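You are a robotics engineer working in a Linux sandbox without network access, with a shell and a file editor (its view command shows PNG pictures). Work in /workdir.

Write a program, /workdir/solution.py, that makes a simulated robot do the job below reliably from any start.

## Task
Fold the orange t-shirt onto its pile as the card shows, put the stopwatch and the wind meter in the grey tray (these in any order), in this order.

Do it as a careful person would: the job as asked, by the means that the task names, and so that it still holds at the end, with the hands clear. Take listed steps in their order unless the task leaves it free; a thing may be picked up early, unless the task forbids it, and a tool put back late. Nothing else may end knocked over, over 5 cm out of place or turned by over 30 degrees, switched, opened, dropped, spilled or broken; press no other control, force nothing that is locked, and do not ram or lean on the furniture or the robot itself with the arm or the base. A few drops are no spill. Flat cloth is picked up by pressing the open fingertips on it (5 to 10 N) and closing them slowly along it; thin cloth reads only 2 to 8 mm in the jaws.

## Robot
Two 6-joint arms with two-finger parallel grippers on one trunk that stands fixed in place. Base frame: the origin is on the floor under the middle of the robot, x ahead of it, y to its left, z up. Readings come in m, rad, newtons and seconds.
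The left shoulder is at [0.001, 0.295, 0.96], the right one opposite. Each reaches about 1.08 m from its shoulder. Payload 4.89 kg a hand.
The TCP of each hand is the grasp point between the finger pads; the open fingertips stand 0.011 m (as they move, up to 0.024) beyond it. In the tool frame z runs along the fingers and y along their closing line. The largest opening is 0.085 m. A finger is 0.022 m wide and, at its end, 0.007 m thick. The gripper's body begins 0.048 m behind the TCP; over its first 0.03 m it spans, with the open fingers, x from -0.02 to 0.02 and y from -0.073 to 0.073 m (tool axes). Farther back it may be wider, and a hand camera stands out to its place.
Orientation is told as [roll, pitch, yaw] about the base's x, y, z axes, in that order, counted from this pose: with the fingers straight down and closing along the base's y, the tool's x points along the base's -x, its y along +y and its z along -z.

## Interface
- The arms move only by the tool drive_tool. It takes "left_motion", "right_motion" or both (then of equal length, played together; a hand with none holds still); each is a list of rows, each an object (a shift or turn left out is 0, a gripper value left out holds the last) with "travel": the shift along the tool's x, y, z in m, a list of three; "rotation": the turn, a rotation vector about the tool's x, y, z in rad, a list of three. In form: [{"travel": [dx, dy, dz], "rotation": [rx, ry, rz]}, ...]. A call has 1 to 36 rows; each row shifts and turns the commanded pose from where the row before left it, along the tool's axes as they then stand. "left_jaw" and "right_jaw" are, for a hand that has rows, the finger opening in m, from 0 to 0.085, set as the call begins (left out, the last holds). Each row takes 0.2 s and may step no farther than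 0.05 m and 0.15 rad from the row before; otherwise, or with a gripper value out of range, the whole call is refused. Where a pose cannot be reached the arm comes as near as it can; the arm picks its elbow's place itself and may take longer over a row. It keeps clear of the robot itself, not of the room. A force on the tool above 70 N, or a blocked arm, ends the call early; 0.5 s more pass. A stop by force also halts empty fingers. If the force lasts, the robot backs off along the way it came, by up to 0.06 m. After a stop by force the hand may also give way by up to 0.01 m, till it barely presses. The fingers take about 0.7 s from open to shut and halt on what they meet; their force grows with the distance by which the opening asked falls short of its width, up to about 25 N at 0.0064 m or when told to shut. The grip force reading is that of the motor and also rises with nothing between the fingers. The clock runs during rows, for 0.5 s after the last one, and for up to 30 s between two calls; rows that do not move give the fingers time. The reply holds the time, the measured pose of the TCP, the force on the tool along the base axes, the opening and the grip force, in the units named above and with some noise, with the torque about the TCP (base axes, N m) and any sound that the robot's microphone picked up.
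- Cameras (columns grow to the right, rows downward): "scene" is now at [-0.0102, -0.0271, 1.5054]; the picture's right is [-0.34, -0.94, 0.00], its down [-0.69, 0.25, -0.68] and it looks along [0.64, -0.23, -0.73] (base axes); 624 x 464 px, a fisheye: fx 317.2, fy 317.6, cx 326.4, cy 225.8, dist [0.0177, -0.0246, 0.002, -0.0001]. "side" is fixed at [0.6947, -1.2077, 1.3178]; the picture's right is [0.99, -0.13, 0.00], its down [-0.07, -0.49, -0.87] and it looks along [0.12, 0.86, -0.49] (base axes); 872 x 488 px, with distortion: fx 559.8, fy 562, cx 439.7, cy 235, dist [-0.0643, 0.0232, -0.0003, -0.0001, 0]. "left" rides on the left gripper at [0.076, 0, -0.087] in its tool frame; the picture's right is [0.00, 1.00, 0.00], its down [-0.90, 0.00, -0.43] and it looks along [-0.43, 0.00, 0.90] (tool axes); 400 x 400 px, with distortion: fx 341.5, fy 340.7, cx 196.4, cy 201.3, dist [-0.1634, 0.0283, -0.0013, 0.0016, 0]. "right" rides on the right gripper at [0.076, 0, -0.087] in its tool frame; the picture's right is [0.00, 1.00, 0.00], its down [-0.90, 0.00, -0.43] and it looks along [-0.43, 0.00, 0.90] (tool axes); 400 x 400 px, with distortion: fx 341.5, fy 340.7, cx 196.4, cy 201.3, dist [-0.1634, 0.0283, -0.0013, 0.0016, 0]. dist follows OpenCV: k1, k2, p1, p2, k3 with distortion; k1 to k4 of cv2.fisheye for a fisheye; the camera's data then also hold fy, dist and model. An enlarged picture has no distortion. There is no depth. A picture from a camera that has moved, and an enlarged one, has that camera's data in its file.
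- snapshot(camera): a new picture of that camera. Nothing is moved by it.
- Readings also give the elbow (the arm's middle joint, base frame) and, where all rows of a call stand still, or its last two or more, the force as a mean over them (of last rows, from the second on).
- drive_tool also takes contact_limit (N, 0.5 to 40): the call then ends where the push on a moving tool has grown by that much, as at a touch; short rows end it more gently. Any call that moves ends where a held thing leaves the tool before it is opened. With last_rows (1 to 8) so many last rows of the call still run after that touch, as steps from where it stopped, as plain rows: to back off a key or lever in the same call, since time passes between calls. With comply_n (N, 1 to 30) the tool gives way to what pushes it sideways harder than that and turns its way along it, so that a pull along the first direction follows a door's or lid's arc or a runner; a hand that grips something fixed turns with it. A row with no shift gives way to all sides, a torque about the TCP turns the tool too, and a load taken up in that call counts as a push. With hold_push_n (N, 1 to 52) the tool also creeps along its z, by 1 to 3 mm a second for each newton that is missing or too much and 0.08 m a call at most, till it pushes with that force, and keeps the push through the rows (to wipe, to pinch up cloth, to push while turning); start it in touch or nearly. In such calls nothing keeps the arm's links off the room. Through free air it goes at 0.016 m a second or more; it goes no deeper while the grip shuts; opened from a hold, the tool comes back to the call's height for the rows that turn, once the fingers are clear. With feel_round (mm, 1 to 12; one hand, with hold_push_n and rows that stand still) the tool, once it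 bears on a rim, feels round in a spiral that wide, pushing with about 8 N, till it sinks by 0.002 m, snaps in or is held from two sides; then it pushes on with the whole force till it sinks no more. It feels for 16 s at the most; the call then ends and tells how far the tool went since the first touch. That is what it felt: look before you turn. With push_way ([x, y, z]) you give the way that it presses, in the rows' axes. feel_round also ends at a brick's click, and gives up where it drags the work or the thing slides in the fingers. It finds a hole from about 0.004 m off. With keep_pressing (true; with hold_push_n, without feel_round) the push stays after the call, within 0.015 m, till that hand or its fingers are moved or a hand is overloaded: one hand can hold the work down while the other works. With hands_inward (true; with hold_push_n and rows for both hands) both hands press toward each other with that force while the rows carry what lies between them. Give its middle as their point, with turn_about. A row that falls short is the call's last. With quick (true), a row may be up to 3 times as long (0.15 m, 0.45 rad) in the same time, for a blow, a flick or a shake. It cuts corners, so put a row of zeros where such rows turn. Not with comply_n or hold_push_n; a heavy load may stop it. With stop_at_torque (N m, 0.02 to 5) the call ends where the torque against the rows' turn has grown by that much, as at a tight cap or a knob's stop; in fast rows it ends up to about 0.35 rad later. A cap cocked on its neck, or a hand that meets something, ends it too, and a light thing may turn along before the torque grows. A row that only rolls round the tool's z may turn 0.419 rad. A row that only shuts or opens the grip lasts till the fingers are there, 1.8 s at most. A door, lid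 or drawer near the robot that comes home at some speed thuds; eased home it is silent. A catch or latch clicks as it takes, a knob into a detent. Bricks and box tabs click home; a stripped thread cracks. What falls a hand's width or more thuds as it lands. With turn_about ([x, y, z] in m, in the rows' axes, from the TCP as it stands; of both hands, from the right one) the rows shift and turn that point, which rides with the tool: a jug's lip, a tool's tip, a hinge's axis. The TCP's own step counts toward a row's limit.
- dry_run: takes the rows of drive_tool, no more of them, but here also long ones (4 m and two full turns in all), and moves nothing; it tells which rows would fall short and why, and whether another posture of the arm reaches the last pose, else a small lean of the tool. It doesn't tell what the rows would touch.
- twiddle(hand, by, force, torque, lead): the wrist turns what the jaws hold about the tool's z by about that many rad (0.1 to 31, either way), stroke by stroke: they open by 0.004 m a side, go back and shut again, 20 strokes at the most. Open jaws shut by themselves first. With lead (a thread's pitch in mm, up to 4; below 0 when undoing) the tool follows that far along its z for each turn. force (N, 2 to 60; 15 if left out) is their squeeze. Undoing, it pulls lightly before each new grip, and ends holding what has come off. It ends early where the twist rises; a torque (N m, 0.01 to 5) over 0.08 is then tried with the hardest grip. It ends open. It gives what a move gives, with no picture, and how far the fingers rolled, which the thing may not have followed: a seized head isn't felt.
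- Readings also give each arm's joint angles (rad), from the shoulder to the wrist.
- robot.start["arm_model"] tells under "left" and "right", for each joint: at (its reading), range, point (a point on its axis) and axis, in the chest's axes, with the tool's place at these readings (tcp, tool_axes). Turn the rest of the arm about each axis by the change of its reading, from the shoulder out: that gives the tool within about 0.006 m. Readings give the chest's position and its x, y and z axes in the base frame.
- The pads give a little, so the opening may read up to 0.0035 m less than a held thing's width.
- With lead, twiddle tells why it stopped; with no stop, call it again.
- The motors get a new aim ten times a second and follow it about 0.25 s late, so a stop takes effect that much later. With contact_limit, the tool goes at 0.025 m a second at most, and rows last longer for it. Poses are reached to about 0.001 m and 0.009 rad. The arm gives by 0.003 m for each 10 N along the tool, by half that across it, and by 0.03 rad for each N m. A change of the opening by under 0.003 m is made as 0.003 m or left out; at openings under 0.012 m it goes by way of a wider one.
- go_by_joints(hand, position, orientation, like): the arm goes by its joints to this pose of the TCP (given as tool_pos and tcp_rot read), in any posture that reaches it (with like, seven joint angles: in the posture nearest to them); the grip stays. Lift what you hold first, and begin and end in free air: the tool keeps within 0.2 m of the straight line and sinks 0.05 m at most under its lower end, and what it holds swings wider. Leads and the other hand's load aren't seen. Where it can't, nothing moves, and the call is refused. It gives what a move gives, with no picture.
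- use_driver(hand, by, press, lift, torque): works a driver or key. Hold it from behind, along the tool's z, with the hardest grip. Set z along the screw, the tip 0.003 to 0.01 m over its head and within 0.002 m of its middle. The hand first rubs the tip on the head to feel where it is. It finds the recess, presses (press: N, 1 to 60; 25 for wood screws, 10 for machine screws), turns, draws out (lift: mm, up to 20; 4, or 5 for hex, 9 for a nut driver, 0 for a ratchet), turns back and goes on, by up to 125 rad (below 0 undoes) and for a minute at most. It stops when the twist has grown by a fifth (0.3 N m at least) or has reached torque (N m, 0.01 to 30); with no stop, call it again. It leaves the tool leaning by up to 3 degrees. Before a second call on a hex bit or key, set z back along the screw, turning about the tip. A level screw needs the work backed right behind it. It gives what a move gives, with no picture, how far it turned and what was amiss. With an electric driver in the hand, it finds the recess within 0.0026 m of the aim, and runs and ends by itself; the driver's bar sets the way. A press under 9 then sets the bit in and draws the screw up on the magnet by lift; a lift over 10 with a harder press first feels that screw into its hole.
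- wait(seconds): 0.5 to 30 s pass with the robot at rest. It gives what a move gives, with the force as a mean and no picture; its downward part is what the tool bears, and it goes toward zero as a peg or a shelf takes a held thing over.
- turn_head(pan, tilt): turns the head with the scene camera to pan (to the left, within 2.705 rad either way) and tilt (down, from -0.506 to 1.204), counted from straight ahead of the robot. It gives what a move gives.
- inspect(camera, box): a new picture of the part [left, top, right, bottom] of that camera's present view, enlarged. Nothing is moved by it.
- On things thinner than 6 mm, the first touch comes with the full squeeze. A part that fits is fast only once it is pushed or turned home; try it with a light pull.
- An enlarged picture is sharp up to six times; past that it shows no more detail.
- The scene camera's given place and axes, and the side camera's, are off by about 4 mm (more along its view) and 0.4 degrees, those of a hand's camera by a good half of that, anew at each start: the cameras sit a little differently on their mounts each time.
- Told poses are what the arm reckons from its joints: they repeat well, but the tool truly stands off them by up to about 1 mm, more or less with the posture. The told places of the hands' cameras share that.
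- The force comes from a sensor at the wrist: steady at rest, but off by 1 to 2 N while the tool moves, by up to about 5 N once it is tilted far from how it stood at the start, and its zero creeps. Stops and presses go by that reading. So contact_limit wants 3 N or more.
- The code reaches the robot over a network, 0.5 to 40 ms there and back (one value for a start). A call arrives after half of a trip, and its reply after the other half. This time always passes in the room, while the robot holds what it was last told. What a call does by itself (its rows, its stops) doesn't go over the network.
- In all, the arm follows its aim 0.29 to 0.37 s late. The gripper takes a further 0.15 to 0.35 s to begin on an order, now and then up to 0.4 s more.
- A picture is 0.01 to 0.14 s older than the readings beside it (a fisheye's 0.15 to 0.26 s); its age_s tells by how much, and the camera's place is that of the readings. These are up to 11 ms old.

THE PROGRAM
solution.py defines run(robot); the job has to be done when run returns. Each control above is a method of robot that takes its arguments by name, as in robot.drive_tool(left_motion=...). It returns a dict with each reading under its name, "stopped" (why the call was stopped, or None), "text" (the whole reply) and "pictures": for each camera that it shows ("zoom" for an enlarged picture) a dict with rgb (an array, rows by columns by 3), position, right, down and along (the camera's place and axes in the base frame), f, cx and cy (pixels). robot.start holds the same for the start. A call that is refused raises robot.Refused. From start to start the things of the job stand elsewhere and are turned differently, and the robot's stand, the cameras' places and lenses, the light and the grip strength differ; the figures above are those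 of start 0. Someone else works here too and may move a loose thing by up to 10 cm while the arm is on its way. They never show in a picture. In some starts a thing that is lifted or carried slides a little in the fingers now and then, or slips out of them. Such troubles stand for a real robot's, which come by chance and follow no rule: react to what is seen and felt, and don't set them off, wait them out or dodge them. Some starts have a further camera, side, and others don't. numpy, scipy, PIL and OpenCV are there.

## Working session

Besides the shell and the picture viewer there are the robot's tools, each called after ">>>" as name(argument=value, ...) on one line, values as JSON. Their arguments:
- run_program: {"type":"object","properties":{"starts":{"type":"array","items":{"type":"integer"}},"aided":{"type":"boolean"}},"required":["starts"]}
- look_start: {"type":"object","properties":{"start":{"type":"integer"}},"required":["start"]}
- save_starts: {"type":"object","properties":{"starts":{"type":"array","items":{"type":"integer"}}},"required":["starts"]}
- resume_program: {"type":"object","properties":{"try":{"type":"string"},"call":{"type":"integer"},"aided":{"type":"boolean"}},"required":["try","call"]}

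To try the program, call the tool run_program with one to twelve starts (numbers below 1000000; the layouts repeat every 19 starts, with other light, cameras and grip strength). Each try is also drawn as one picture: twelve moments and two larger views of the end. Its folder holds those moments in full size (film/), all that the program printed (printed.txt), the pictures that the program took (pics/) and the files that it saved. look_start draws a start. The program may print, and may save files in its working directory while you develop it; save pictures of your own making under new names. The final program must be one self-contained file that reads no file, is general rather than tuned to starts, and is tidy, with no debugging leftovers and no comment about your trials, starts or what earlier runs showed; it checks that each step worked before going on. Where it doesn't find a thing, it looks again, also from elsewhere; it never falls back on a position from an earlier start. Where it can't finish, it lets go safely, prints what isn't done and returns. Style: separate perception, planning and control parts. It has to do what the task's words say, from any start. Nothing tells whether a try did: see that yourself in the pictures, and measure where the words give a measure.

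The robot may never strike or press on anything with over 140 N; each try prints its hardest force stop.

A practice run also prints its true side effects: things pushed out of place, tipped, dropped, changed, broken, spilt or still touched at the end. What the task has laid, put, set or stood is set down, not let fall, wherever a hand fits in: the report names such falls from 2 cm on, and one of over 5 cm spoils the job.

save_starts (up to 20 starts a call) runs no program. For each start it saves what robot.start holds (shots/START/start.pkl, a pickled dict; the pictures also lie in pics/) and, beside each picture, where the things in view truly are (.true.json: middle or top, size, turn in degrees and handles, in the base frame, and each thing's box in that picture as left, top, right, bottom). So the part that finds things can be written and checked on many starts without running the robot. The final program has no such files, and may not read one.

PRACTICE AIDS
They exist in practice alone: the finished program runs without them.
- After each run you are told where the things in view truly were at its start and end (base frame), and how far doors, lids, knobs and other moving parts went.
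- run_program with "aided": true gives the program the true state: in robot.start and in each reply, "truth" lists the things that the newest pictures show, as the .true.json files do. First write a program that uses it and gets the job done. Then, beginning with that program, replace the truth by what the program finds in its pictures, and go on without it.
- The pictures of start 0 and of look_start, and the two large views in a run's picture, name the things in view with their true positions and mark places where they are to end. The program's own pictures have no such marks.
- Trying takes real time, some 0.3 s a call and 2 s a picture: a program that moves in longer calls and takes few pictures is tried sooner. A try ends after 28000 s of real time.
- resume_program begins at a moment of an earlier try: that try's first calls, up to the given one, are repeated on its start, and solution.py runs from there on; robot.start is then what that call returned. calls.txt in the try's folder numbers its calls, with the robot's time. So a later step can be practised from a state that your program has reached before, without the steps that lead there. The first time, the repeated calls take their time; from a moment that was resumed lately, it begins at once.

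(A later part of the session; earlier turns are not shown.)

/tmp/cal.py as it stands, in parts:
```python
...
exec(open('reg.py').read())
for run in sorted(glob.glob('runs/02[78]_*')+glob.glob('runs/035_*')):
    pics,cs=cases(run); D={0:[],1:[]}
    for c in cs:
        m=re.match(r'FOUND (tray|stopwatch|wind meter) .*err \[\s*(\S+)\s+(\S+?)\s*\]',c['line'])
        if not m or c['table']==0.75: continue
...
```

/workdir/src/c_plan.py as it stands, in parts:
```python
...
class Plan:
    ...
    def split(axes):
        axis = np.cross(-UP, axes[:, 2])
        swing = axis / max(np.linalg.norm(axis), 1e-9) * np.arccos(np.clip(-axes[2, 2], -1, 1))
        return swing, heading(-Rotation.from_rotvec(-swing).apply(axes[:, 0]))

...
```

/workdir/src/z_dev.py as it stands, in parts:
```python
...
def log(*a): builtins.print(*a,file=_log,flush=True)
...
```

```bash
cd /workdir; sed -n '/^TABLE/,$p' runs/036_start127/log.txt | cut -c1-170; for d in runs/036_*; do echo "== $d slips $(grep -c 'convey.*left the tool' $d/log.txt) pushes $(grep -c ^PUSH $d/log.txt) $(grep ^MOUNT $d/log.txt | tr '\n' ' ')"; grep -h -E "^(PRINT|FOLD|Traceback)" $d/log.txt | tail -1 | cut -c1-110; grep -h "^TRUE" $d/log.txt | sed -n '1p;$p' | cut -c1-150;  grep -h "^FOUND pile" $d/log.txt | sed -n '$p' | cut -c1-120; done; sed -i "s#glob.glob('runs/02\[78\]_\*')+glob.glob('runs/035_\*')#glob.glob('runs/036_*')#" /tmp/cal.py; python3 - <<'EOF'
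s=open('/tmp/cal.py').read()
s=s.replace("    for c in cs:\n","    last=[l for l in open(run+'/log.txt').read().split('MOUNT right')[-1].splitlines()]\n    for c in cs:\n        if c['line'] not in last: continue\n")
open('/tmp/cal.py','w').write(s)
EOF
python3 /tmp/cal.py
```

```text
TABLE 0.7395
travel<picture_of t=61.8 r=142 |l [0.387, 0.628, 1.11] F[-0.5, 0.3, -0.4] op 0.0851 g 0 |r [0.212, -0.812, 1.16] F[-0.7, 0.2, -0.1] op 0.0851 g 0 
travel<picture_of t=67.2 r=151 |l [0.423, 0.56, 1.111] F[-0.3, 1.1, 0.3] op 0.0851 g 0 |r [0.213, -0.811, 1.16] F[-0.3, 0.1, -0.2] op 0.0851 g 0 
FOUND tray [0.697, 0.296, 2] err [ 7. -5.] 0 m_07
FOUND tray [0.692, 0.309, 2] err [-6.  1.] 0 m_08
MOUNT left [4.7 6.1]
PRINT Stopped because the arms are in each other's way
travel<rest t=80.2 r=200 |l [0.213, 0.812, 1.16] F[0.3, 0.0, 0.4] op 0.0851 g 0 |r [0.213, -0.811, 1.16] F[-0.2, 0.1, 0.0] op 0.0851 g 0 
PRINT Not done: folding the t-shirt onto its pile; putting the wind meter in the tray; putting the stopwatch in the tray
END
== runs/036_start117 slips 0 pushes 1 MOUNT left [-0.1  2.4] MOUNT right [4.2 0.9] 
FOLD  [0.788, 0.412, 0] L 0.247 W 0.209 out 0.009 m_19
TRUE  top 0.034 [-9.  3.] [[101, 70, 6], [73, -18, 9], [63, 38, 19], [51, -9, 9], [115, 4, 2]]
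TRUE  top 0.033 [4. 2.] [[113, 69, 4], [85, -19, 9], [75, 36, 19], [64, -10, 9], [126, 2, -7]]
FOUND pile [0.958, 0.413, -2] err [5. 1.] -5 top [0.953, 0.412, 3] low [0.961, 0.418, 0] m_20
== runs/036_start119 slips 1 pushes 2 MOUNT left [ 0.  -2.4] MOUNT right [ 0.5 -0.6] 
FOLD  [0.783, 0.408, 3] L 0.252 W 0.202 out 0.003 m_23
TRUE  top 0.041 [-18.   7.] [[64, 44, 5], [54, -1, 13], [35, 61, 15], [42, 35, 9], [114, 6, 2]]
TRUE  top 0.041 [-8.  8.] [[73, 44, 5], [63, -1, 13], [44, 62, 15], [51, 36, 9], [124, 6, -1]]
FOUND pile [0.955, 0.421, 5] err [0. 5.] 1 top [0.955, 0.417, 4] low [0.965, 0.425, 2] m_25
== runs/036_start122 slips 2 pushes 4 MOUNT left [-2.7  5.5] MOUNT right [ 1.8 -0.7] 
FOLD  [0.691, 0.213, 85] L 0.251 W 0.226 out 0.009 m_29
TRUE  top 0.037 [-23.   6.] [[69, 63, 5], [45, -46, 5], [58, 25, 9], [21, 3, 6], [109, 13, 2]]
TRUE  top 0.039 [0. 8.] [[95, 59, 5], [65, -51, 5], [82, 22, 7], [44, 1, 6], [128, 6, -8]]
FOUND pile [0.966, 0.395, -2] err [ 1. 10.] -4 top [0.958, 0.388, 2] low [0.966, 0.392, 2] m_33
== runs/036_start125 slips 3 pushes 4 MOUNT left [1.6 7.9] MOUNT right [ 0.5 -0. ] 
FOLD  [0.695, 0.189, 87] L 0.254 W 0.215 out 0.006 m_36
TRUE  top 0.038 [-25.   7.] [[64, 51, 5], [58, -38, 9], [20, 61, 20], [33, -21, 6], [106, 18, 2]]
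TRUE  top 0.041 [-3.  7.] [[91, 44, 5], [75, -47, 7], [47, 57, 19], [52, -25, 7], [127, 8, -6]]
FOUND pile [0.973, 0.403, 3] err [-2.  8.] 1 top [0.968, 0.395, 2] low [0.974, 0.397, 0] m_40
== runs/036_start127 slips 0 pushes 0 MOUNT left [4.7 6.1] 
PRINT Not done: folding the t-shirt onto its pile; putting the wind meter in the tray; putting the stopwatch i
FOUND pile [0.966, 0.406, 0] err [-7.  1.] -1 top [0.97, 0.4, 1] low [0.979, 0.405, -1] m_04
== runs/036_start144 slips 1 pushes 4 MOUNT left [ 1.3 -1. ] MOUNT right [-1.2 -0.6] 
FOLD  [0.702, 0.218, 87] L 0.246 W 0.207 out 0.012 m_29
TRUE  top 0.036 [-23.   7.] [[72, 51, 4], [71, -36, 7], [36, 46, 15], [18, 13, 5], [106, 17, 2]]
TRUE  top 0.038 [ 0. 16.] [[99, 52, 5], [90, -33, 7], [63, 50, 15], [41, 18, 5], [128, 15, -7]]
FOUND pile [0.971, 0.423, 11] err [-3. 13.] 3 top [0.964, 0.411, 8] low [0.973, 0.419, 7] m_33
== runs/036_start146 slips 0 pushes 0 MOUNT left [ 0.9 -0.7] 
PRINT Not done: folding the t-shirt onto its pile; putting the wind meter in the tray; putting the stopwatch i
FOUND pile [0.97, 0.406, 1] err [-0. -3.] 0 top [0.972, 0.408, 1] low [0.981, 0.413, -1] m_04
== runs/036_start160 slips 2 pushes 5 MOUNT left [1.6 0.6] MOUNT right [-0.2  1.9] 
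FOLD  [0.691, 0.249, 90] L 0.248 W 0.209 out 0.010 m_29
TRUE  top 0.034 [-18.   2.] [[81, 38, 4], [73, -47, 5], [53, 27, 14], [21, 15, 6], [110, 8, 2]]
TRUE  top 0.038 [ 2. -1.] [[104, 27, 4], [89, -57, 5], [74, 20, 14], [41, 10, 6], [128, -4, -8]]
FOUND pile [0.971, 0.398, -3] err [6. 6.] -5 top [0.962, 0.398, 2] low [0.966, 0.399, 0] m_34
== runs/036_start163 slips 0 pushes 4 MOUNT left [-1.1  2.5] MOUNT right [2.3 1.8] 
FOLD  [0.689, 0.214, 85] L 0.250 W 0.204 out 0.009 m_29
TRUE  top 0.042 [-24.   7.] [[54, 39, 8], [42, -38, 12], [38, 38, 21], [39, 4, 7], [106, 11, 2]]
TRUE  top 0.050 [-2. 11.] [[78, 36, 7], [59, -40, 11], [64, 36, 20], [59, 2, 8], [128, 2, -7]]
FOUND pile [0.966, 0.401, -1] err [ 0. 10.] -4 top [0.959, 0.394, 3] low [0.966, 0.399, 2] m_33
== runs/036_start165 slips 0 pushes 0 MOUNT left [1.9 2.2] 
PRINT Not done: folding the t-shirt onto its pile; putting the wind meter in the tray; putting the stopwatch i
FOUND pile [0.966, 0.406, 0] err [-1.  0.] -2 top [0.967, 0.405, 1] low [0.976, 0.41, -1] m_04
== runs/036_start29 slips 0 pushes 1 MOUNT left [-4.2  2.9] MOUNT right [ 2.8 -3.2] 
FOLD  [0.816, 0.41, 1] L 0.262 W 0.206 out 0.006 m_19
TRUE  top 0.041 [-13.  14.] [[50, 17, 2], [58, 2, 2], [49, 50, 24], [51, 23, 4], [134, 21, -5]]
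TRUE  top 0.041 [-3. 13.] [[59, 16, 2], [67, 1, 2], [59, 49, 24], [61, 22, 4], [142, 19, -17]]
FOUND pile [0.952, 0.418, 4] err [5. 8.] -0 top [0.948, 0.41, 4] low [0.957, 0.417, 2] m_20
== runs/036_start44 slips 0 pushes 1 MOUNT left [0.7 2.5] MOUNT right [1.8 3.9] 
FOLD  [0.847, 0.418, 1] L 0.250 W 0.203 out 0.002 m_19
TRUE  top 0.038 [-14.   3.] [[90, 48, 3], [64, -29, 8], [29, -5, 5], [42, -55, 19], [116, -4, 2]]
TRUE  top 0.038 [-7.  3.] [[97, 48, 3], [72, -29, 8], [37, -5, 5], [49, -55, 19], [124, -3, -1]]
FOUND pile [0.952, 0.421, 3] err [1. 5.] -0 top [0.951, 0.416, 3] low [0.959, 0.423, 1] m_20
036_start117   | L n= 7 mrad   -1.6    1.5 rms 0.8 -> 0.7     | R n= 5 mrad    2.4    0.9 rms 1.2 -> 1.0     [-9.  3.] [  9], [115, 4, 2]]
036_start119   | L n= 9 mrad    0.3   -4.5 rms 1.4 -> 0.9     | R n= 8 mrad    0.2   -1.6 rms 1.1 -> 1.0     [-18.   7.]  9], [114, 6, 2]]
036_start122   | L n=25 mrad   -3.2   -1.8 rms 1.4 -> 1.1     |                                                    [-23.   6.] 6], [109, 13, 2]]
036_start125   | L n=30 mrad    0.9    5.5 rms 1.5 -> 0.8     |                                                    [-25.   7.] 6], [106, 18, 2]]
036_start127   |                                                    |                                                     
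036_start144   | L n=21 mrad    1.8    1.6 rms 0.9 -> 0.7     |                                                    [-23.   7.] 5], [106, 17, 2]]
036_start146   |                                                    |                                                     
036_start160   | L n=24 mrad    0.2    0.9 rms 0.8 -> 0.8     |                                                    [-18.   2.]  6], [110, 8, 2]]
036_start163   | L n=18 mrad   -1.5   -1.5 rms 0.7 -> 0.5     |                                                    [-24.   7.] 7], [106, 11, 2]]
036_start165   |                                                    |                                                     
036_start29    | L n= 7 mrad   -0.1   -0.9 rms 0.5 -> 0.4     | R n= 5 mrad    1.3    0.2 rms 0.7 -> 0.6     [-13.  14.] ], [134, 21, -5]]
036_start44    | L n= 4 mrad   -0.8    1.4 rms 0.6 -> 0.5     | R n= 8 mrad   -1.1   -0.2 rms 1.0 -> 1.0     [-14.   3.] 9], [116, -4, 2]]
```

```bash
cd /workdir && wc -l src/*.py && cat src/d_ctrl.py
```

```text
  230 src/a_geom.py
  289 src/b_see.py
  548 src/c_plan.py
  332 src/d_ctrl.py
  286 src/e_job.py
    1 src/keys.py
   87 src/z_dev.py
 1773 total


# --------------------------------------------------------------------------
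# Control
# --------------------------------------------------------------------------

STILL_ROW = {"travel": [0, 0, 0], "rotation": [0, 0, 0]}
MOST_ROWS = 36
SHUT = 0.0
USUAL_TABLE = 0.74               # the table's height until it has been touched


class Hands:
    """Moves the two arms and keeps their latest readings."""

    def __init__(self, robot):
        self.robot = robot
        self.readings = robot.start
        chest = np.array(robot.start["chest position"])
        self.arms = {h: Arm(robot.start["arm_model"][h], chest) for h in HANDS}
        self.rests = {h: rest_pose(self.arms[h]) for h in HANDS}
        self.jaws = dict.fromkeys(HANDS, WIDE_OPEN)
        self.table = USUAL_TABLE

    def pose(self, hand):
        axes = Rotation.from_euler("xyz", self.readings[hand + "_tcp_rot"]).as_matrix() @ TOOL_DOWN
        return np.array(self.readings[hand + "_tool_pos"], float), axes

    def opening(self, hand):
        return self.readings[hand + "_opening"]

    def tip(self, hand):
        p, axes = self.pose(hand)
        return p + tip_length(self.opening(hand)) * axes[:, 2]

    def holds(self, hand):
        return self.jaws[hand] == SHUT and self.opening(hand) > 0.0015

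    def drive(self, rows, jaws, **options):
        """One call of drive_tool; gives the reason why it was stopped, if it was."""
        self.jaws.update(jaws)
        options.update({h + "_motion": rows[h] for h in rows})
        options.update({h + "_jaw": float(jaws[h]) for h in jaws})
        self.readings = self.robot.drive_tool(**options)
        return self.readings.get("stopped")

    def set_jaws(self, jaws, rows=1, **options):
        self.drive({h: [STILL_ROW] * rows for h in jaws}, jaws, **options)

    def lost_grip(self, hands):
        """Whether any fingers that were told to shut are empty, once they have had time to close."""
        shut = [h for h in hands if self.jaws[h] == SHUT]
        if shut:
            self.drive({h: [STILL_ROW] for h in shut}, {})
        return not all(map(self.holds, shut))

    def follow(self, keys, step=0.04, turn=0.13, jaws=(), rest=0, **options):
        """Pass through the poses `keys` of each hand; tells whether no touch and no lost grip stopped the way."""
        last = {h: self.pose(h) for h in keys}
        poses = {h: way + way[-1:] * rest for h, way in subdivide(last, keys, step, turn).items()}
        while all(poses.values()):
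            rows = {h: [{"travel": (axes.T @ (q - p)).tolist(),
                         "rotation": Rotation.from_matrix(axes.T @ next_axes).as_rotvec().tolist()}
                        for (p, axes), (q, next_axes) in zip([last[h]] + way, way[:MOST_ROWS])] for h, way in poses.items()}
            stopped = self.drive(rows, dict(jaws), **options)
            if stopped:
                alarm = re.search(r"row (\d+).*left the tool", stopped)
                if not alarm or self.lost_grip(keys):
                    return False
                last = {h: self.pose(h) for h in keys}
                poses = subdivide(last, {h: way[int(alarm[1]):] for h, way in poses.items()}, step, turn)
            else:
                last = {h: way[:MOST_ROWS][-1] for h, way in poses.items()}
                poses = {h: way[MOST_ROWS:] for h, way in poses.items()}
        return True

    def feel(self, hand, pose):
        """Go toward `pose` till something is touched; tells whether it was. A jolt can pass for a touch, so it is done twice."""
        for attempt in range(4):
            before = self.pose(hand)[0]
            if self.follow({hand: [pose]}, 0.005, contact_limit=7 if attempt else 5):
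                return False
            if attempt and np.linalg.norm(self.pose(hand)[0] - before) < 0.002:
                break
        return True

    def rise(self, hands, height):
        self.follow({h: [shifted(self.pose(h), height * UP)] for h in hands})

    def travel(self, goals, jaws=(), holding=()):
        """Bring hands to `goals`, well above the table; an idle hand goes to rest."""
        goals = {h: goals.get(h, self.rests[h]) for h in HANDS if h not in holding}
        for _ in range(2):
            now = {h: self.pose(h) for h in HANDS}
            ways = (free_ways(self.arms, now, goals, self.rests, self.table + 0.13)
                    or free_ways(self.arms, now, goals, self.rests, self.table + 0.06))
            if ways is None:
                raise Trouble("the arms are in each other's way")
            if not self.follow(ways, 0.049, 0.145, {**dict.fromkeys(ways, WIDE_OPEN), **dict(jaws)}, rest=1):
                raise Trouble("an arm was stopped on its way")
            if all(np.linalg.norm(self.pose(h)[0] - goals[h][0]) < 0.03 for h in goals):
                return
        raise Trouble("an arm did not get where it was sent")

    def rest(self):
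        self.travel({})

    def touch_table(self, hand, spot):
        """Measure the table's height with the open fingertips."""
        pose = standing(spot, grip_frame(unit(flat(spot - self.arms[hand].base))), WIDE_OPEN)
        self.travel({hand: shifted(pose, 0.05 * UP)})
        if not self.feel(hand, shifted(pose, -0.05 * UP)):
            raise Trouble("the table is not where it seemed to be")
        self.table = self.tip(hand)[2]
        self.rise([hand], 0.04)

    def pinch(self, aims, opening, thickness, holding=()):
        """Press the open fingertips on cloth of this thickness at each (point, axes) and close them along it."""
        poses = {h: standing(point + thickness * UP, axes, opening) for h, (point, axes) in aims.items()}
        self.travel({h: shifted(poses[h], 0.015 * UP) for h in poses}, dict.fromkeys(poses, opening), holding)
        self.follow({h: [poses[h]] for h in poses})
        self.set_jaws(dict.fromkeys(poses, SHUT), 2, hold_push_n=6)
        for force in (8, 10, None):
            missed = [h for h in poses if not -0.0013 < self.opening(h) - thickness < 0.007]
            if not missed:
                return
            self.set_jaws(dict.fromkeys(missed, opening))
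            if force:
                self.follow({h: [poses[h]] for h in missed})
                self.set_jaws(dict.fromkeys(missed, opening), 4, hold_push_n=force)
                self.set_jaws(dict.fromkeys(missed, SHUT), 2, hold_push_n=force)
        raise Trouble("the cloth does not come up between the fingers")

    def pinch_both(self, plan, opening, thickness):
        """The two pinches that begin a plan: at once, or the first hand leaning aside for the second."""
        first, second = plan.first, other(plan.first)
        aims = {h: (plan.tips[h][0], plan.axes[h][int(h == second)]) for h in HANDS}
        if gap(*(self.arms[h].solve(*tip_pose(*aims[h])) for h in HANDS)) > ARM_GAP - 0.004:
            self.pinch(aims, opening, thickness)
            return
        self.pinch({first: aims[first]}, opening, thickness)
        self.follow({first: [standing(plan.tips[first][1] + (thickness + 0.005) * UP, plan.axes[first][1], SHUT)]})
        self.pinch({second: aims[second]}, opening, thickness, [first])

    def lay_cloth(self, plan, stages, release):
        """Take the pinched cloth through a plan, in stages of (last key, step, rows of rest), and slip out of it."""
        begin = 2
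        for end, step, rest in stages:
            if not self.follow(plan.poses(begin, end), step, rest=rest) or not all(map(self.holds, HANDS)):
                raise Trouble("the shirt slipped from a hand or caught on something")
            begin = end
        self.set_jaws(dict.fromkeys(HANDS, release))
        self.follow(plan.poses(begin), 0.025)

    def slide(self, hand, plan):
        """Press on a thing with the open fingertips and take it along the plan's way."""
        opening, force = 0.08, 24
        poses = [standing(*key, opening) for key in zip(plan.tips[hand], plan.axes[hand])]
        self.travel({hand: shifted(poses[0], 0.02 * UP)}, {hand: opening})
        self.follow({hand: poses[:1]}, 0.01)
        self.set_jaws({hand: opening}, 5, hold_push_n=force)
        sunk = (self.pose(hand)[0] - poses[0][0]) * UP
        if abs(sunk[2]) < 0.015:
            self.follow({hand: [shifted(pose, sunk) for pose in poses[1:]]}, 0.02, 0.09, hold_push_n=force)
        self.follow({hand: [shifted(self.pose(hand), 0.06 * UP)]}, jaws={hand: WIDE_OPEN})

    def pat(self, hand, plan):
        """Press the open fingertips lightly on the cloth at each key of the plan."""
        opening = 0.06
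        poses = [standing(*key, opening) for key in zip(plan.tips[hand], plan.axes[hand])]
        self.travel({hand: shifted(poses[0], 0.06 * UP)}, {hand: opening})
        for pose in poses:
            self.follow({hand: [shifted(pose, height * UP) for height in (0.06, 0.035)]})
            self.feel(hand, pose)
            self.follow({hand: [shifted(pose, 0.06 * UP)]}, 0.02)

    def push(self, hand, plan):
        """Come down behind a thing, push it along the plan's way and draw back."""
        poses = plan.poses(0, None, WIDE_OPEN)[hand]
        self.travel({hand: shifted(poses[0], 0.07 * UP)})
        if not self.feel(hand, poses[1]) and self.follow({hand: poses[2:-2]}, 0.02, 0.07, contact_limit=15):
            self.follow({hand: poses[-2:]})
        else:
            self.rise([hand], 0.09)

    def take(self, hand, pose, width, opening):
        """Come down along the fingers to `pose`, or as far as can be, and grip; tells whether this width is held."""
        self.follow({hand: [shifted(pose, -0.03 * pose[1][:, 2])]}, jaws={hand: opening})
        if self.feel(hand, pose):
            self.rise([hand], 0.005)
        self.set_jaws({hand: SHUT}, 2)
        if self.holds(hand) and abs(self.opening(hand) - width) < 0.008:
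            return True
        self.release(hand, opening)
        return False

    def convey(self, hand, way):
        """Take what is held along a way, in short calls so that it keeps its height; tells whether it is still held."""
        return all(self.follow({hand: way[k:k + 7]}, 0.03, rest=1) for k in range(0, len(way), 7)) and self.holds(hand)

    def lower(self, hand, pose, early):
        """Bring what is held over `pose` and lower it till it touches; tells whether it did, within `early` of that height."""
        self.follow({hand: [shifted(pose, (self.pose(hand)[0] - pose[0]) * UP)]}, rest=1)
        return self.feel(hand, shifted(pose, -0.012 * UP)) and self.holds(hand) and self.pose(hand)[0][2] < pose[0][2] + early

    def release(self, hand, opening):
        """Open the fingers and draw them out along themselves."""
        self.set_jaws({hand: opening})
        p, axes = self.pose(hand)
        self.follow({hand: [(p - 0.06 * axes[:, 2], axes)]}, 0.03)

    def let_go(self):
        """Lower whatever is held onto the table, open the fingers and lift them clear."""
        held = list(filter(self.holds, HANDS))
        if held:
            height = min(self.tip(h)[2] for h in held) - self.table - 0.004
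            self.follow({h: [shifted(self.pose(h), -height * UP)] for h in held}, 0.02, contact_limit=5)
            self.set_jaws({h: min(self.opening(h) + 0.02, WIDE_OPEN) for h in held})
            self.rise(held, 0.08)


class Eyes:
    """Aims the cameras, keeps a map of the table and searches it."""

    LOOKS = {SHIRT: (0.6, 0.4, 0.002), PILE: (0.4, 0.22, 0.0015), TRAY: (0.35, 0.15, 0.001),
             STOPWATCH: (0.3, 0.15, 0.001), WIND_METER: (0.3, 0.15, 0.001)}      # height, half the side, cell

    def __init__(self, hands):
        self.hands, self.arms = hands, hands.arms
        self.map = None
        self.mounts = collections.defaultdict(lambda: np.zeros(2))      # each camera's error, once it has been measured

    def snapshot(self, camera):
        picture = dict(self.hands.robot.snapshot(camera=camera)["pictures"][camera])
        picture["position"] = picture["position"] + self.mounts[camera] @ [picture["right"], picture["down"]]
        picture["arms"] = np.vstack([self.arms[h].spheres(*self.hands.pose(h), self.hands.opening(h)) for h in HANDS])
        return picture

    def survey(self):
        """Draw a new map of the table from the head's camera, with the hands out of its way."""
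        self.hands.rest()
        self.map = TopView([0.55, 0, self.hands.table + 0.005], 1.35, 0.005, [])
        for pan in (-0.8, 0.8, 0):
            self.hands.robot.turn_head(pan=pan, tilt=0.8)
            self.map.add(self.snapshot("scene"))

    def picture_of(self, point, height, hand=None, yaws=None):
        """A picture from a hand's camera, taken from straight above `point` if it can be."""
        views = {h: view_pose(arm, arm.solve(*self.hands.pose(h)), point, height, yaws) for h, arm in self.arms.items()}
        hand = hand or min(HANDS, key=lambda h: views[h][0] + 0.1 * strain(self.arms[h], [point], 0.7))
        self.hands.travel({hand: views[hand][1]})
        picture = self.snapshot(hand)
        self.map.add(picture)
        return picture

    def view_of(self, name, point, picture, raised=0.0):
        """What a picture shows round `point`, at the height of the named thing's top."""
        return TopView([*point[:2], self.hands.table + SIZES[name][2] + raised], *self.LOOKS[name][1:], [picture])

    def look(self, name, point, hand=None, along=None, raised=0.0, higher=0.0):
        """A close view of a thing at `point`; with `along`, the picture's rows run that way."""
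        top = np.array([*point[:2], self.hands.table + SIZES[name][2]])
        yaws = None if along is None else heading(along) + np.radians([-100, -90, -80, 80, 90, 100])
        return self.view_of(name, point, self.picture_of(top, self.LOOKS[name][0] + higher, hand, yaws), raised)

    def calibrate(self, hand, things):
        """Measure how a hand's camera sits on its mount, by looking at a near thing from opposite sides."""
        base = self.arms[hand].base
        for name in sorted(things, key=lambda name: distance(things[name].origin, base)):
            top = things[name].at(0, 0, SIZES[name][2])
            pictures = [self.picture_of(top, 0.45, hand, heading(top - base) + side * np.radians([70, 80, 90])) for side in (1, -1)]
            frames = [find(name, self.view_of(name, top, picture)) for picture in pictures]
            if all(frames) and distance(frames[0].origin, frames[1].origin) < 0.028:
                self.mounts[hand] += mount_error(pictures, [frame.origin for frame in frames])
                return

    def measure(self, name, frame, hand=None, raised=0.0):
        """The measures of the folded shirt or of the pile, from higher up if a close look cuts it off."""
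        for higher in (0.0, 0.1):
            view = self.look(name, frame.origin, hand, frame.ahead if name == SHIRT else None, raised, higher)
            measures = measure_fold(view, frame.angle)
            if measures:
                return measures
        raise Trouble(f"the {name} is not where it was laid")

    def reach(self):
        """How far each cell of the map lies from the nearer shoulder."""
        return np.min([distance(self.map.points, arm.base) for arm in self.arms.values()], 0)

    def explore(self, near):
        """Look with a hand at the nearest patch by the table that the map does not show; tells whether there was one."""
        view = self.map
        table = view.hull(view.morph(view.bare() | view.colour(SHIRT), cv2.MORPH_CLOSE, 0.025))
        hidden = (view.space(~view.seen) > 0.03) & view.morph(table, cv2.MORPH_DILATE, 0.2)
        spots = view.points[hidden & (np.abs(self.reach() - 0.68) < 0.3) & (view.points[..., 0] > 0.1)]
        if len(spots):
            self.picture_of(spots[distance(spots, near).argmin()], 0.55)
        return len(spots) > 0

    def likely_places(self, name, guess):
        """Where to look for a thing: at `guess`, then wherever a map hints at it."""
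        if guess:
            yield guess.origin
            self.survey()
            self.picture_of(guess.origin, 0.55)
        ruled_out = self.reach() > 1.2
        for _ in range(8):
            place = glimpse(name, self.map.without(ruled_out))
            if place is not None:
                yield place
                ruled_out |= distance(self.map.points, place) < half_span(name)
            elif not self.explore(guess.origin if guess else self.map.centre):
                return

    def locate(self, name, guess, hand=None, raised=0.0):
        """The frame of the thing named, on the table's top, from a close look that has it near its middle."""
        along = guess.ahead if guess and name == SHIRT else None
        for place in self.likely_places(name, guess):
            higher = 0.0
            for _ in range(4):
                view = self.look(name, place, hand, along, raised, higher)
                frame = find(name, view)
                if frame and distance(frame.origin, place) < 0.05:
                    return Frame([*frame.origin[:2], self.hands.table], frame.angle)
                hint = frame.origin if frame else glimpse(name, view)
                if hint is not None and distance(hint, place) > 0.015:
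                    place = hint
                elif higher:
                    break
                else:
                    higher = 0.08
        raise Trouble(f"the {name} is not to be found")
```

```bash
cd /workdir && cat src/e_job.py
```

```text
# --------------------------------------------------------------------------
# The job
# --------------------------------------------------------------------------

class Job:
    """The steps of the job, each checked before the next."""

    def __init__(self, robot):
        self.hands = Hands(robot)
        self.eyes = Eyes(self.hands)
        self.arms = self.hands.arms
        self.at = {}             # where each thing on the table was last seen
        self.homes = {}          # where the things belong that are moved aside for the folding
        self.table_top = False   # the cells of the map that are known to be table
        self.doubted = None      # where the tray was last thought to have gone from
        self.packet = 0.0        # how far the folded shirt raises the pile's outline
        self.undone = ["folding the t-shirt onto its pile", "putting the wind meter in the tray",
                       "putting the stopwatch in the tray"]

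    def do(self):
        self.look_over()
        layout = choose_layout(self.arms, self.at[SHIRT], self.at[PILE], self.clearance(self.at))
        self.make_room(layout)
        strip, width = self.fold_sides(layout)
        self.fold_onto_pile(self.fetch_pile(layout, strip, width))
        self.undone.pop(0)
        self.put_back()
        self.stow()
        self.hands.rest()

    def give_up(self, trouble):
        """Let go, tidy up as far as can be and tell what is left."""
        print("Stopped because", trouble)
        for step in (self.hands.let_go, self.put_back, self.hands.rest):
            try:
                step()
            except (Trouble, self.hands.robot.Refused) as further:
                print("While tidying up:", further)
        print("Not done:", "; ".join(self.undone + [f"putting the {name} back" for name in self.homes]))

    def places(self, names):
        return {name: self.at[name] for name in names if name in self.at}

    def see(self, name, hand=None):
        self.at[name] = self.eyes.locate(name, self.at.get(name), hand, self.packet * (name == PILE))
        return self.at[name]

    def free(self, movable):
        """The cells of the map that are bare table, or will be once the things `movable` are gone."""
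        view = self.eyes.map
        self.table_top = self.table_top | view.bare() | footprints(view.points, self.at, 0.018)
        staying = footprints(view.points, self.places(set(SIZES) - set(movable)), 0.02)
        return view.morph(self.table_top, cv2.MORPH_CLOSE, 0.025) & ~staying

    def clearance(self, movable, overhang=0.0):
        """A function that tells how far points lie inside such table, or within `overhang` beyond its edge."""
        view, free = self.eyes.map, self.free(movable)
        depth = np.minimum(view.depth(free | view.before(self.free(SIZES))), view.depth(free) + overhang)
        return lambda points: depth[view.cells(points)]

    def spot(self, start, size, hands, allowed, passable):
        """The nearest free spot for the hands among the cells `allowed`, with a way to it over the things `passable`."""
        for _ in range(5):
            place = free_spot(self.eyes.map, self.free(()) & allowed, self.free(passable), start, size,
                              [self.arms[h] for h in hands])
            if place:
                return place
            if not self.eyes.explore(self.at[TRAY].origin):
                break
        raise Trouble("there is no free place on the table")

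    def look_over(self):
        """Find all the things, the table's height and the errors of the hands' cameras."""
        self.hands.follow({h: [shifted(self.hands.pose(h), max(self.hands.table + 0.39 - self.hands.pose(h)[0][2], 0) * UP)]
                           for h in HANDS})
        self.eyes.survey()
        for name in (SHIRT, STOPWATCH, WIND_METER, PILE, TRAY):
            self.see(name)
        spot = self.spot(self.at[TRAY], 0.07, HANDS, True, self.at).origin
        self.hands.touch_table(handiest(self.arms, [spot]), spot)
        self.at = {name: Frame([*f.origin[:2], self.hands.table], f.angle) for name, f in self.at.items()}
        for hand in HANDS:
            self.eyes.calibrate(hand, self.places((STOPWATCH, WIND_METER, TRAY)))

    def make_room(self, layout):
        """Move aside what stands in the way of the folding."""
        needed = self.at[SHIRT], self.at[PILE], layout
        allowed = elbow_room(self.eyes.map.points, *needed) > 0
        slack = dict.fromkeys((TRAY, WIND_METER, STOPWATCH), 0.0)
        for _ in range(15):
            name = next((n for n in slack if elbow_room(self.at[n].origin, *needed) < half_span(n) - slack[n]), None)
            if name is None:
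                return
            slack[name], place = 0.025, self.at[name].origin
            hands = [h for h in HANDS if distance(place, self.arms[h].base) < 0.95] or [handiest(self.arms, [place])]
            size, passable = (half_span(name), [TRAY]) if name == TRAY else (half_span(name) + 0.02, self.at)
            spot = self.spot(self.at[name], size, hands, allowed, passable)
            hand = handiest(self.arms, [place, spot.origin])
            if distance(self.see(name, hand).origin, place) > 0.02:
                continue
            if name == TRAY:
                self.homes.setdefault(TRAY, self.at[TRAY])
            self.carry(name, spot, hand)
            self.see(name, hand)
            if name != TRAY and TRAY in self.homes:
                self.see(TRAY, hand)
        raise Trouble(f"the {name} cannot be moved out of the way")

    def fold_sides(self, layout):
        """Fold both sides and sleeves to the shirt's back; gives the strip's frame and width."""
        shirt = self.see(SHIRT)
        for _ in range(3):
            plan = plan_sides_in(self.arms, shirt, layout.strip, layout.side, layout.hem_hand, layout.sides_in)
            if plan.slack < -0.008:
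                raise Trouble("the shirt lies out of reach")
            self.hands.pinch_both(plan, SIDE_OPENING, SIZES[SHIRT][2])
            self.hands.lay_cloth(plan, [(8, 0.04, 2), (12, 0.03, 0), (16, 0.025, 0)], 0.018)
            self.at.pop(SHIRT, None)
            strip, length, width, excess = self.eyes.measure(SHIRT, layout.strip, raised=0.004)
            strip.origin[2] = self.hands.table
            if abs(length - SIZES[SHIRT][0]) < 0.04 and abs(width - 0.2) < 0.025 and excess < 0.025:
                return strip, width
            shirt = strip.moved(0, layout.side * ((width - FOLD_WIDTH) / 2 - 0.006))
        raise Trouble("the shirt's sides do not stay folded in")

    def fetch_pile(self, layout, strip, width):
        """Slide the pile to where both hands reach it; gives the plan for laying the shirt on it there."""
        hand = handiest(self.arms, [self.at[PILE].origin])
        pile = self.homes[PILE] = self.see(PILE, hand)
        creep, twist = PILE_CREEP * distance(pile.origin, layout.pile.origin), PILE_CREEP * wrap(pile.angle - layout.pile.angle)
        for _ in range(3):
            self.at[PILE] = Frame(pile.toward(layout.pile, 1.03).origin, layout.pile.angle + twist)
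            self.hands.slide(hand, plan_pressing(self.arms, hand, slide_way(pile, self.at[PILE])))
            pile = self.see(PILE, hand)
            length = self.eyes.measure(PILE, pile, hand)[1]
            shear = max(length - PILE_OUTLINE, 0)        # how far the top shirt has slid on the one under it
            plan = plan_halving(self.arms, strip, width, pile.moved(-shear / 2 - creep, 0, -twist), layout.edges, layout.halving)
            if plan.slack > -0.006 and distance(pile.origin, layout.pile.origin) < 0.04:
                return plan
        raise Trouble("the pile does not come within reach of both hands")

    def fold_onto_pile(self, plan):
        """Fold the strip in half, hem underneath, onto the pile; pat it flat over the sleeves and measure it."""
        self.hands.pinch_both(plan, CROSS_OPENING, 2 * SIZES[SHIRT][2])
        self.hands.lay_cloth(plan, [(3, 0.025, 0), (8, 0.035, 3), (14, 0.025, 0)], 0.024)
        self.packet, pile = 0.017, self.at[PILE]
        hand = handiest(self.arms, [pile.origin])
        self.hands.pat(hand, plan_pressing(self.arms, hand, [pile.moved(0.03, left) for left in (0.042, -0.042)]))
        frame, length, width, excess = self.eyes.measure(PILE, pile, hand, self.packet)
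        overhang = np.abs(pile.local(frame.origin)) + (np.array([length, width]) - SIZES[PILE][:2]) / 2
        if overhang.max() > 0.028 or excess > 0.025:
            raise Trouble(f"the shirt lies untidily on the pile, {length:.2f} by {width:.2f} m")

    def put_back(self):
        """Bring the pile and the tray back to where they stood."""
        if PILE in self.homes:
            self.push_pile(self.homes[PILE])
            del self.homes[PILE]
        if TRAY in self.homes:
            self.return_tray(self.homes[TRAY])
            del self.homes[TRAY]

    def push_pile(self, home):
        """Push the pile home by its walls, so that nothing presses on the shirt."""
        hand = handiest(self.arms, [home.origin])
        for _ in range(10):
            push = next_push(self.arms, hand, self.at[PILE], home, self.clearance([PILE], 0.08))
            if push is None:
                break
            plan, self.at[PILE] = push
            self.hands.push(hand, plan)
            self.see(PILE, hand)
        if distance(self.at[PILE].origin, home.origin) > 0.04 or abs(wrap(self.at[PILE].angle - home.angle)) > 0.3:
            raise Trouble("the pile does not go back to its place")

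    def return_tray(self, home):
        hand = handiest(self.arms, [self.at[TRAY].origin, home.origin])
        for _ in range(6):
            tray = self.see(TRAY, hand)
            if distance(tray.origin, home.origin) < 0.015 and abs(wrap(tray.facing(home.angle, np.pi / 2).angle - home.angle)) < 0.2:
                return
            self.carry(TRAY, home, hand)
        raise Trouble("the tray does not go back to its place")

    def stow(self):
        """Put the wind meter in the tray, and the stopwatch beside it."""
        for _ in range(14):
            hand = handiest(self.arms, [self.at[name].origin for name in (TRAY, WIND_METER, STOPWATCH)])
            tray, wind_meter = self.see(TRAY, hand), self.see(WIND_METER, hand)
            beside, spare = stopwatch_place(tray, wind_meter)
            if in_tray(tray, WIND_METER, wind_meter) and (spare > 0.001 or stowed_beside(tray, wind_meter, self.at[STOPWATCH])):
                self.undone = ["putting the stopwatch in the tray"]
                if stowed_beside(tray, wind_meter, self.see(STOPWATCH, hand)):
                    self.undone = []
                    return
                name, goal = STOPWATCH, beside
            else:
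                name, goal = WIND_METER, wind_meter_place(tray, self.at[STOPWATCH])
            self.bring(name, goal)
        raise Trouble(f"the {name} does not get into the tray")

    def bring(self, name, goal):
        """One try at taking a thing into the tray or, if no hand reaches both well, at bringing it nearer."""
        thing = self.at[name]
        hand = handiest(self.arms, [thing.origin, goal.origin])
        if distance(goal.origin, self.arms[hand].base) > 1.02:
            hand = other(hand)
        if distance(thing.origin, self.arms[hand].base) < 0.93:
            self.carry(name, goal, hand, self.at[TRAY])
        else:
            spot = self.spot(thing, half_span(name) + 0.02, [hand], True, self.at)
            self.carry(name, spot, handiest(self.arms, [thing.origin, spot.origin]))

    def ground(self, point):
        """How far above the table a small thing lies at this point."""
        return TRAY_FLOOR * footprints(point, self.places((SHIRT, TRAY)), 0.0)

    def approach(self, name, goal, hand, width):
        """Hover over a thing and follow it if it has moved; gives the plan and the poses for carrying it."""
        for _ in range(3):
            start = self.at[name]
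            plan = plan_carry(self.arms, hand, name, start, goal, self.at[PILE])
            if plan.slack < -0.008:
                raise Trouble(f"the {name} lies out of reach")
            tips = plan.tips[hand] + (0.012 if name == TRAY else 0.003) * UP
            poses = [standing(tip, axes, width) for tip, axes in zip(tips, plan.axes[hand])]
            self.hands.travel({hand: shifted(poses[0], -0.11 * poses[0][1][:, 2])})
            if name == TRAY:
                return plan, poses
            seen = find(name, self.eyes.view_of(name, start.origin, self.eyes.snapshot(hand), self.ground(start.origin)))
            if seen is None:
                break
            if distance(seen.origin, start.origin) < 0.006:
                return plan, poses
            self.at[name] = Frame([*seen.origin[:2], self.hands.table], seen.angle)
        return None, None

    def carry(self, name, goal, hand, tray=None):
        """One try at taking a thing to `goal`, low over the table; the caller looks where it has ended.

        If it cannot be set down there, or the `tray` for it has gone, it is taken back.
        """
        hands, width = self.hands, TRAY_WALL if name == TRAY else SIZES[name][1]
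        plan, poses = self.approach(name, goal, hand, width)
        if plan is None:
            return
        first, last = (shifted(poses[k], self.ground(plan.tips[hand][k]) * (name != TRAY) * UP) for k in (0, -1))
        if not hands.take(hand, first, width, width + 0.026):
            return
        opening = 0.03 if name == TRAY else width + 0.006
        things = self.places({TRAY, STOPWATCH, WIND_METER} - {name})
        heights = np.full(len(poses), 0.006) if name == TRAY else carry_heights(plan.tips[hand], things)
        way = [shifted(pose, height * UP) for pose, height in zip(poses, heights)]
        if hands.convey(hand, way):
            last = self.aim(name, hand, last, heights[-1], tray) if tray else last
            if last and hands.lower(hand, last, 0.011 if tray else 0.03):
                self.at[name] = goal
                hands.release(hand, opening)
                return
            if hands.holds(hand):
                hands.convey(hand, way[::-1])
        if hands.holds(hand):
            hands.feel(hand, shifted(hands.pose(hand), -0.06 * UP))
        offset = flat(self.at[name].origin - plan.tips[hand][0])
        self.at[name] = Frame([*(hands.tip(hand) + offset)[:2], hands.table], self.at[name].angle)
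        hands.release(hand, opening)

    def aim(self, name, hand, pose, height, tray):
        """The pose for setting a thing down, allowing for how it lies in the fingers; None if the tray has gone."""
        grip, picture = Frame(self.hands.tip(hand), heading(left_of(pose[1][:, 1]))), self.eyes.snapshot(hand)
        confirmed = self.doubted and distance(self.doubted.origin, tray.origin) < 0.01
        if not confirmed and tray_has_gone(self.eyes.view_of(TRAY, tray.origin, picture), tray):
            self.doubted = tray
            return None
        underside = self.eyes.view_of(name, grip.origin, picture, height - SIZES[name][2])
        return shifted(pose, -place_in_hand(underside, name, grip) * grip.ahead)


def run(robot):
    job = Job(robot)
    try:
        job.do()
    except (Trouble, robot.Refused) as trouble:
        job.give_up(trouble)
```

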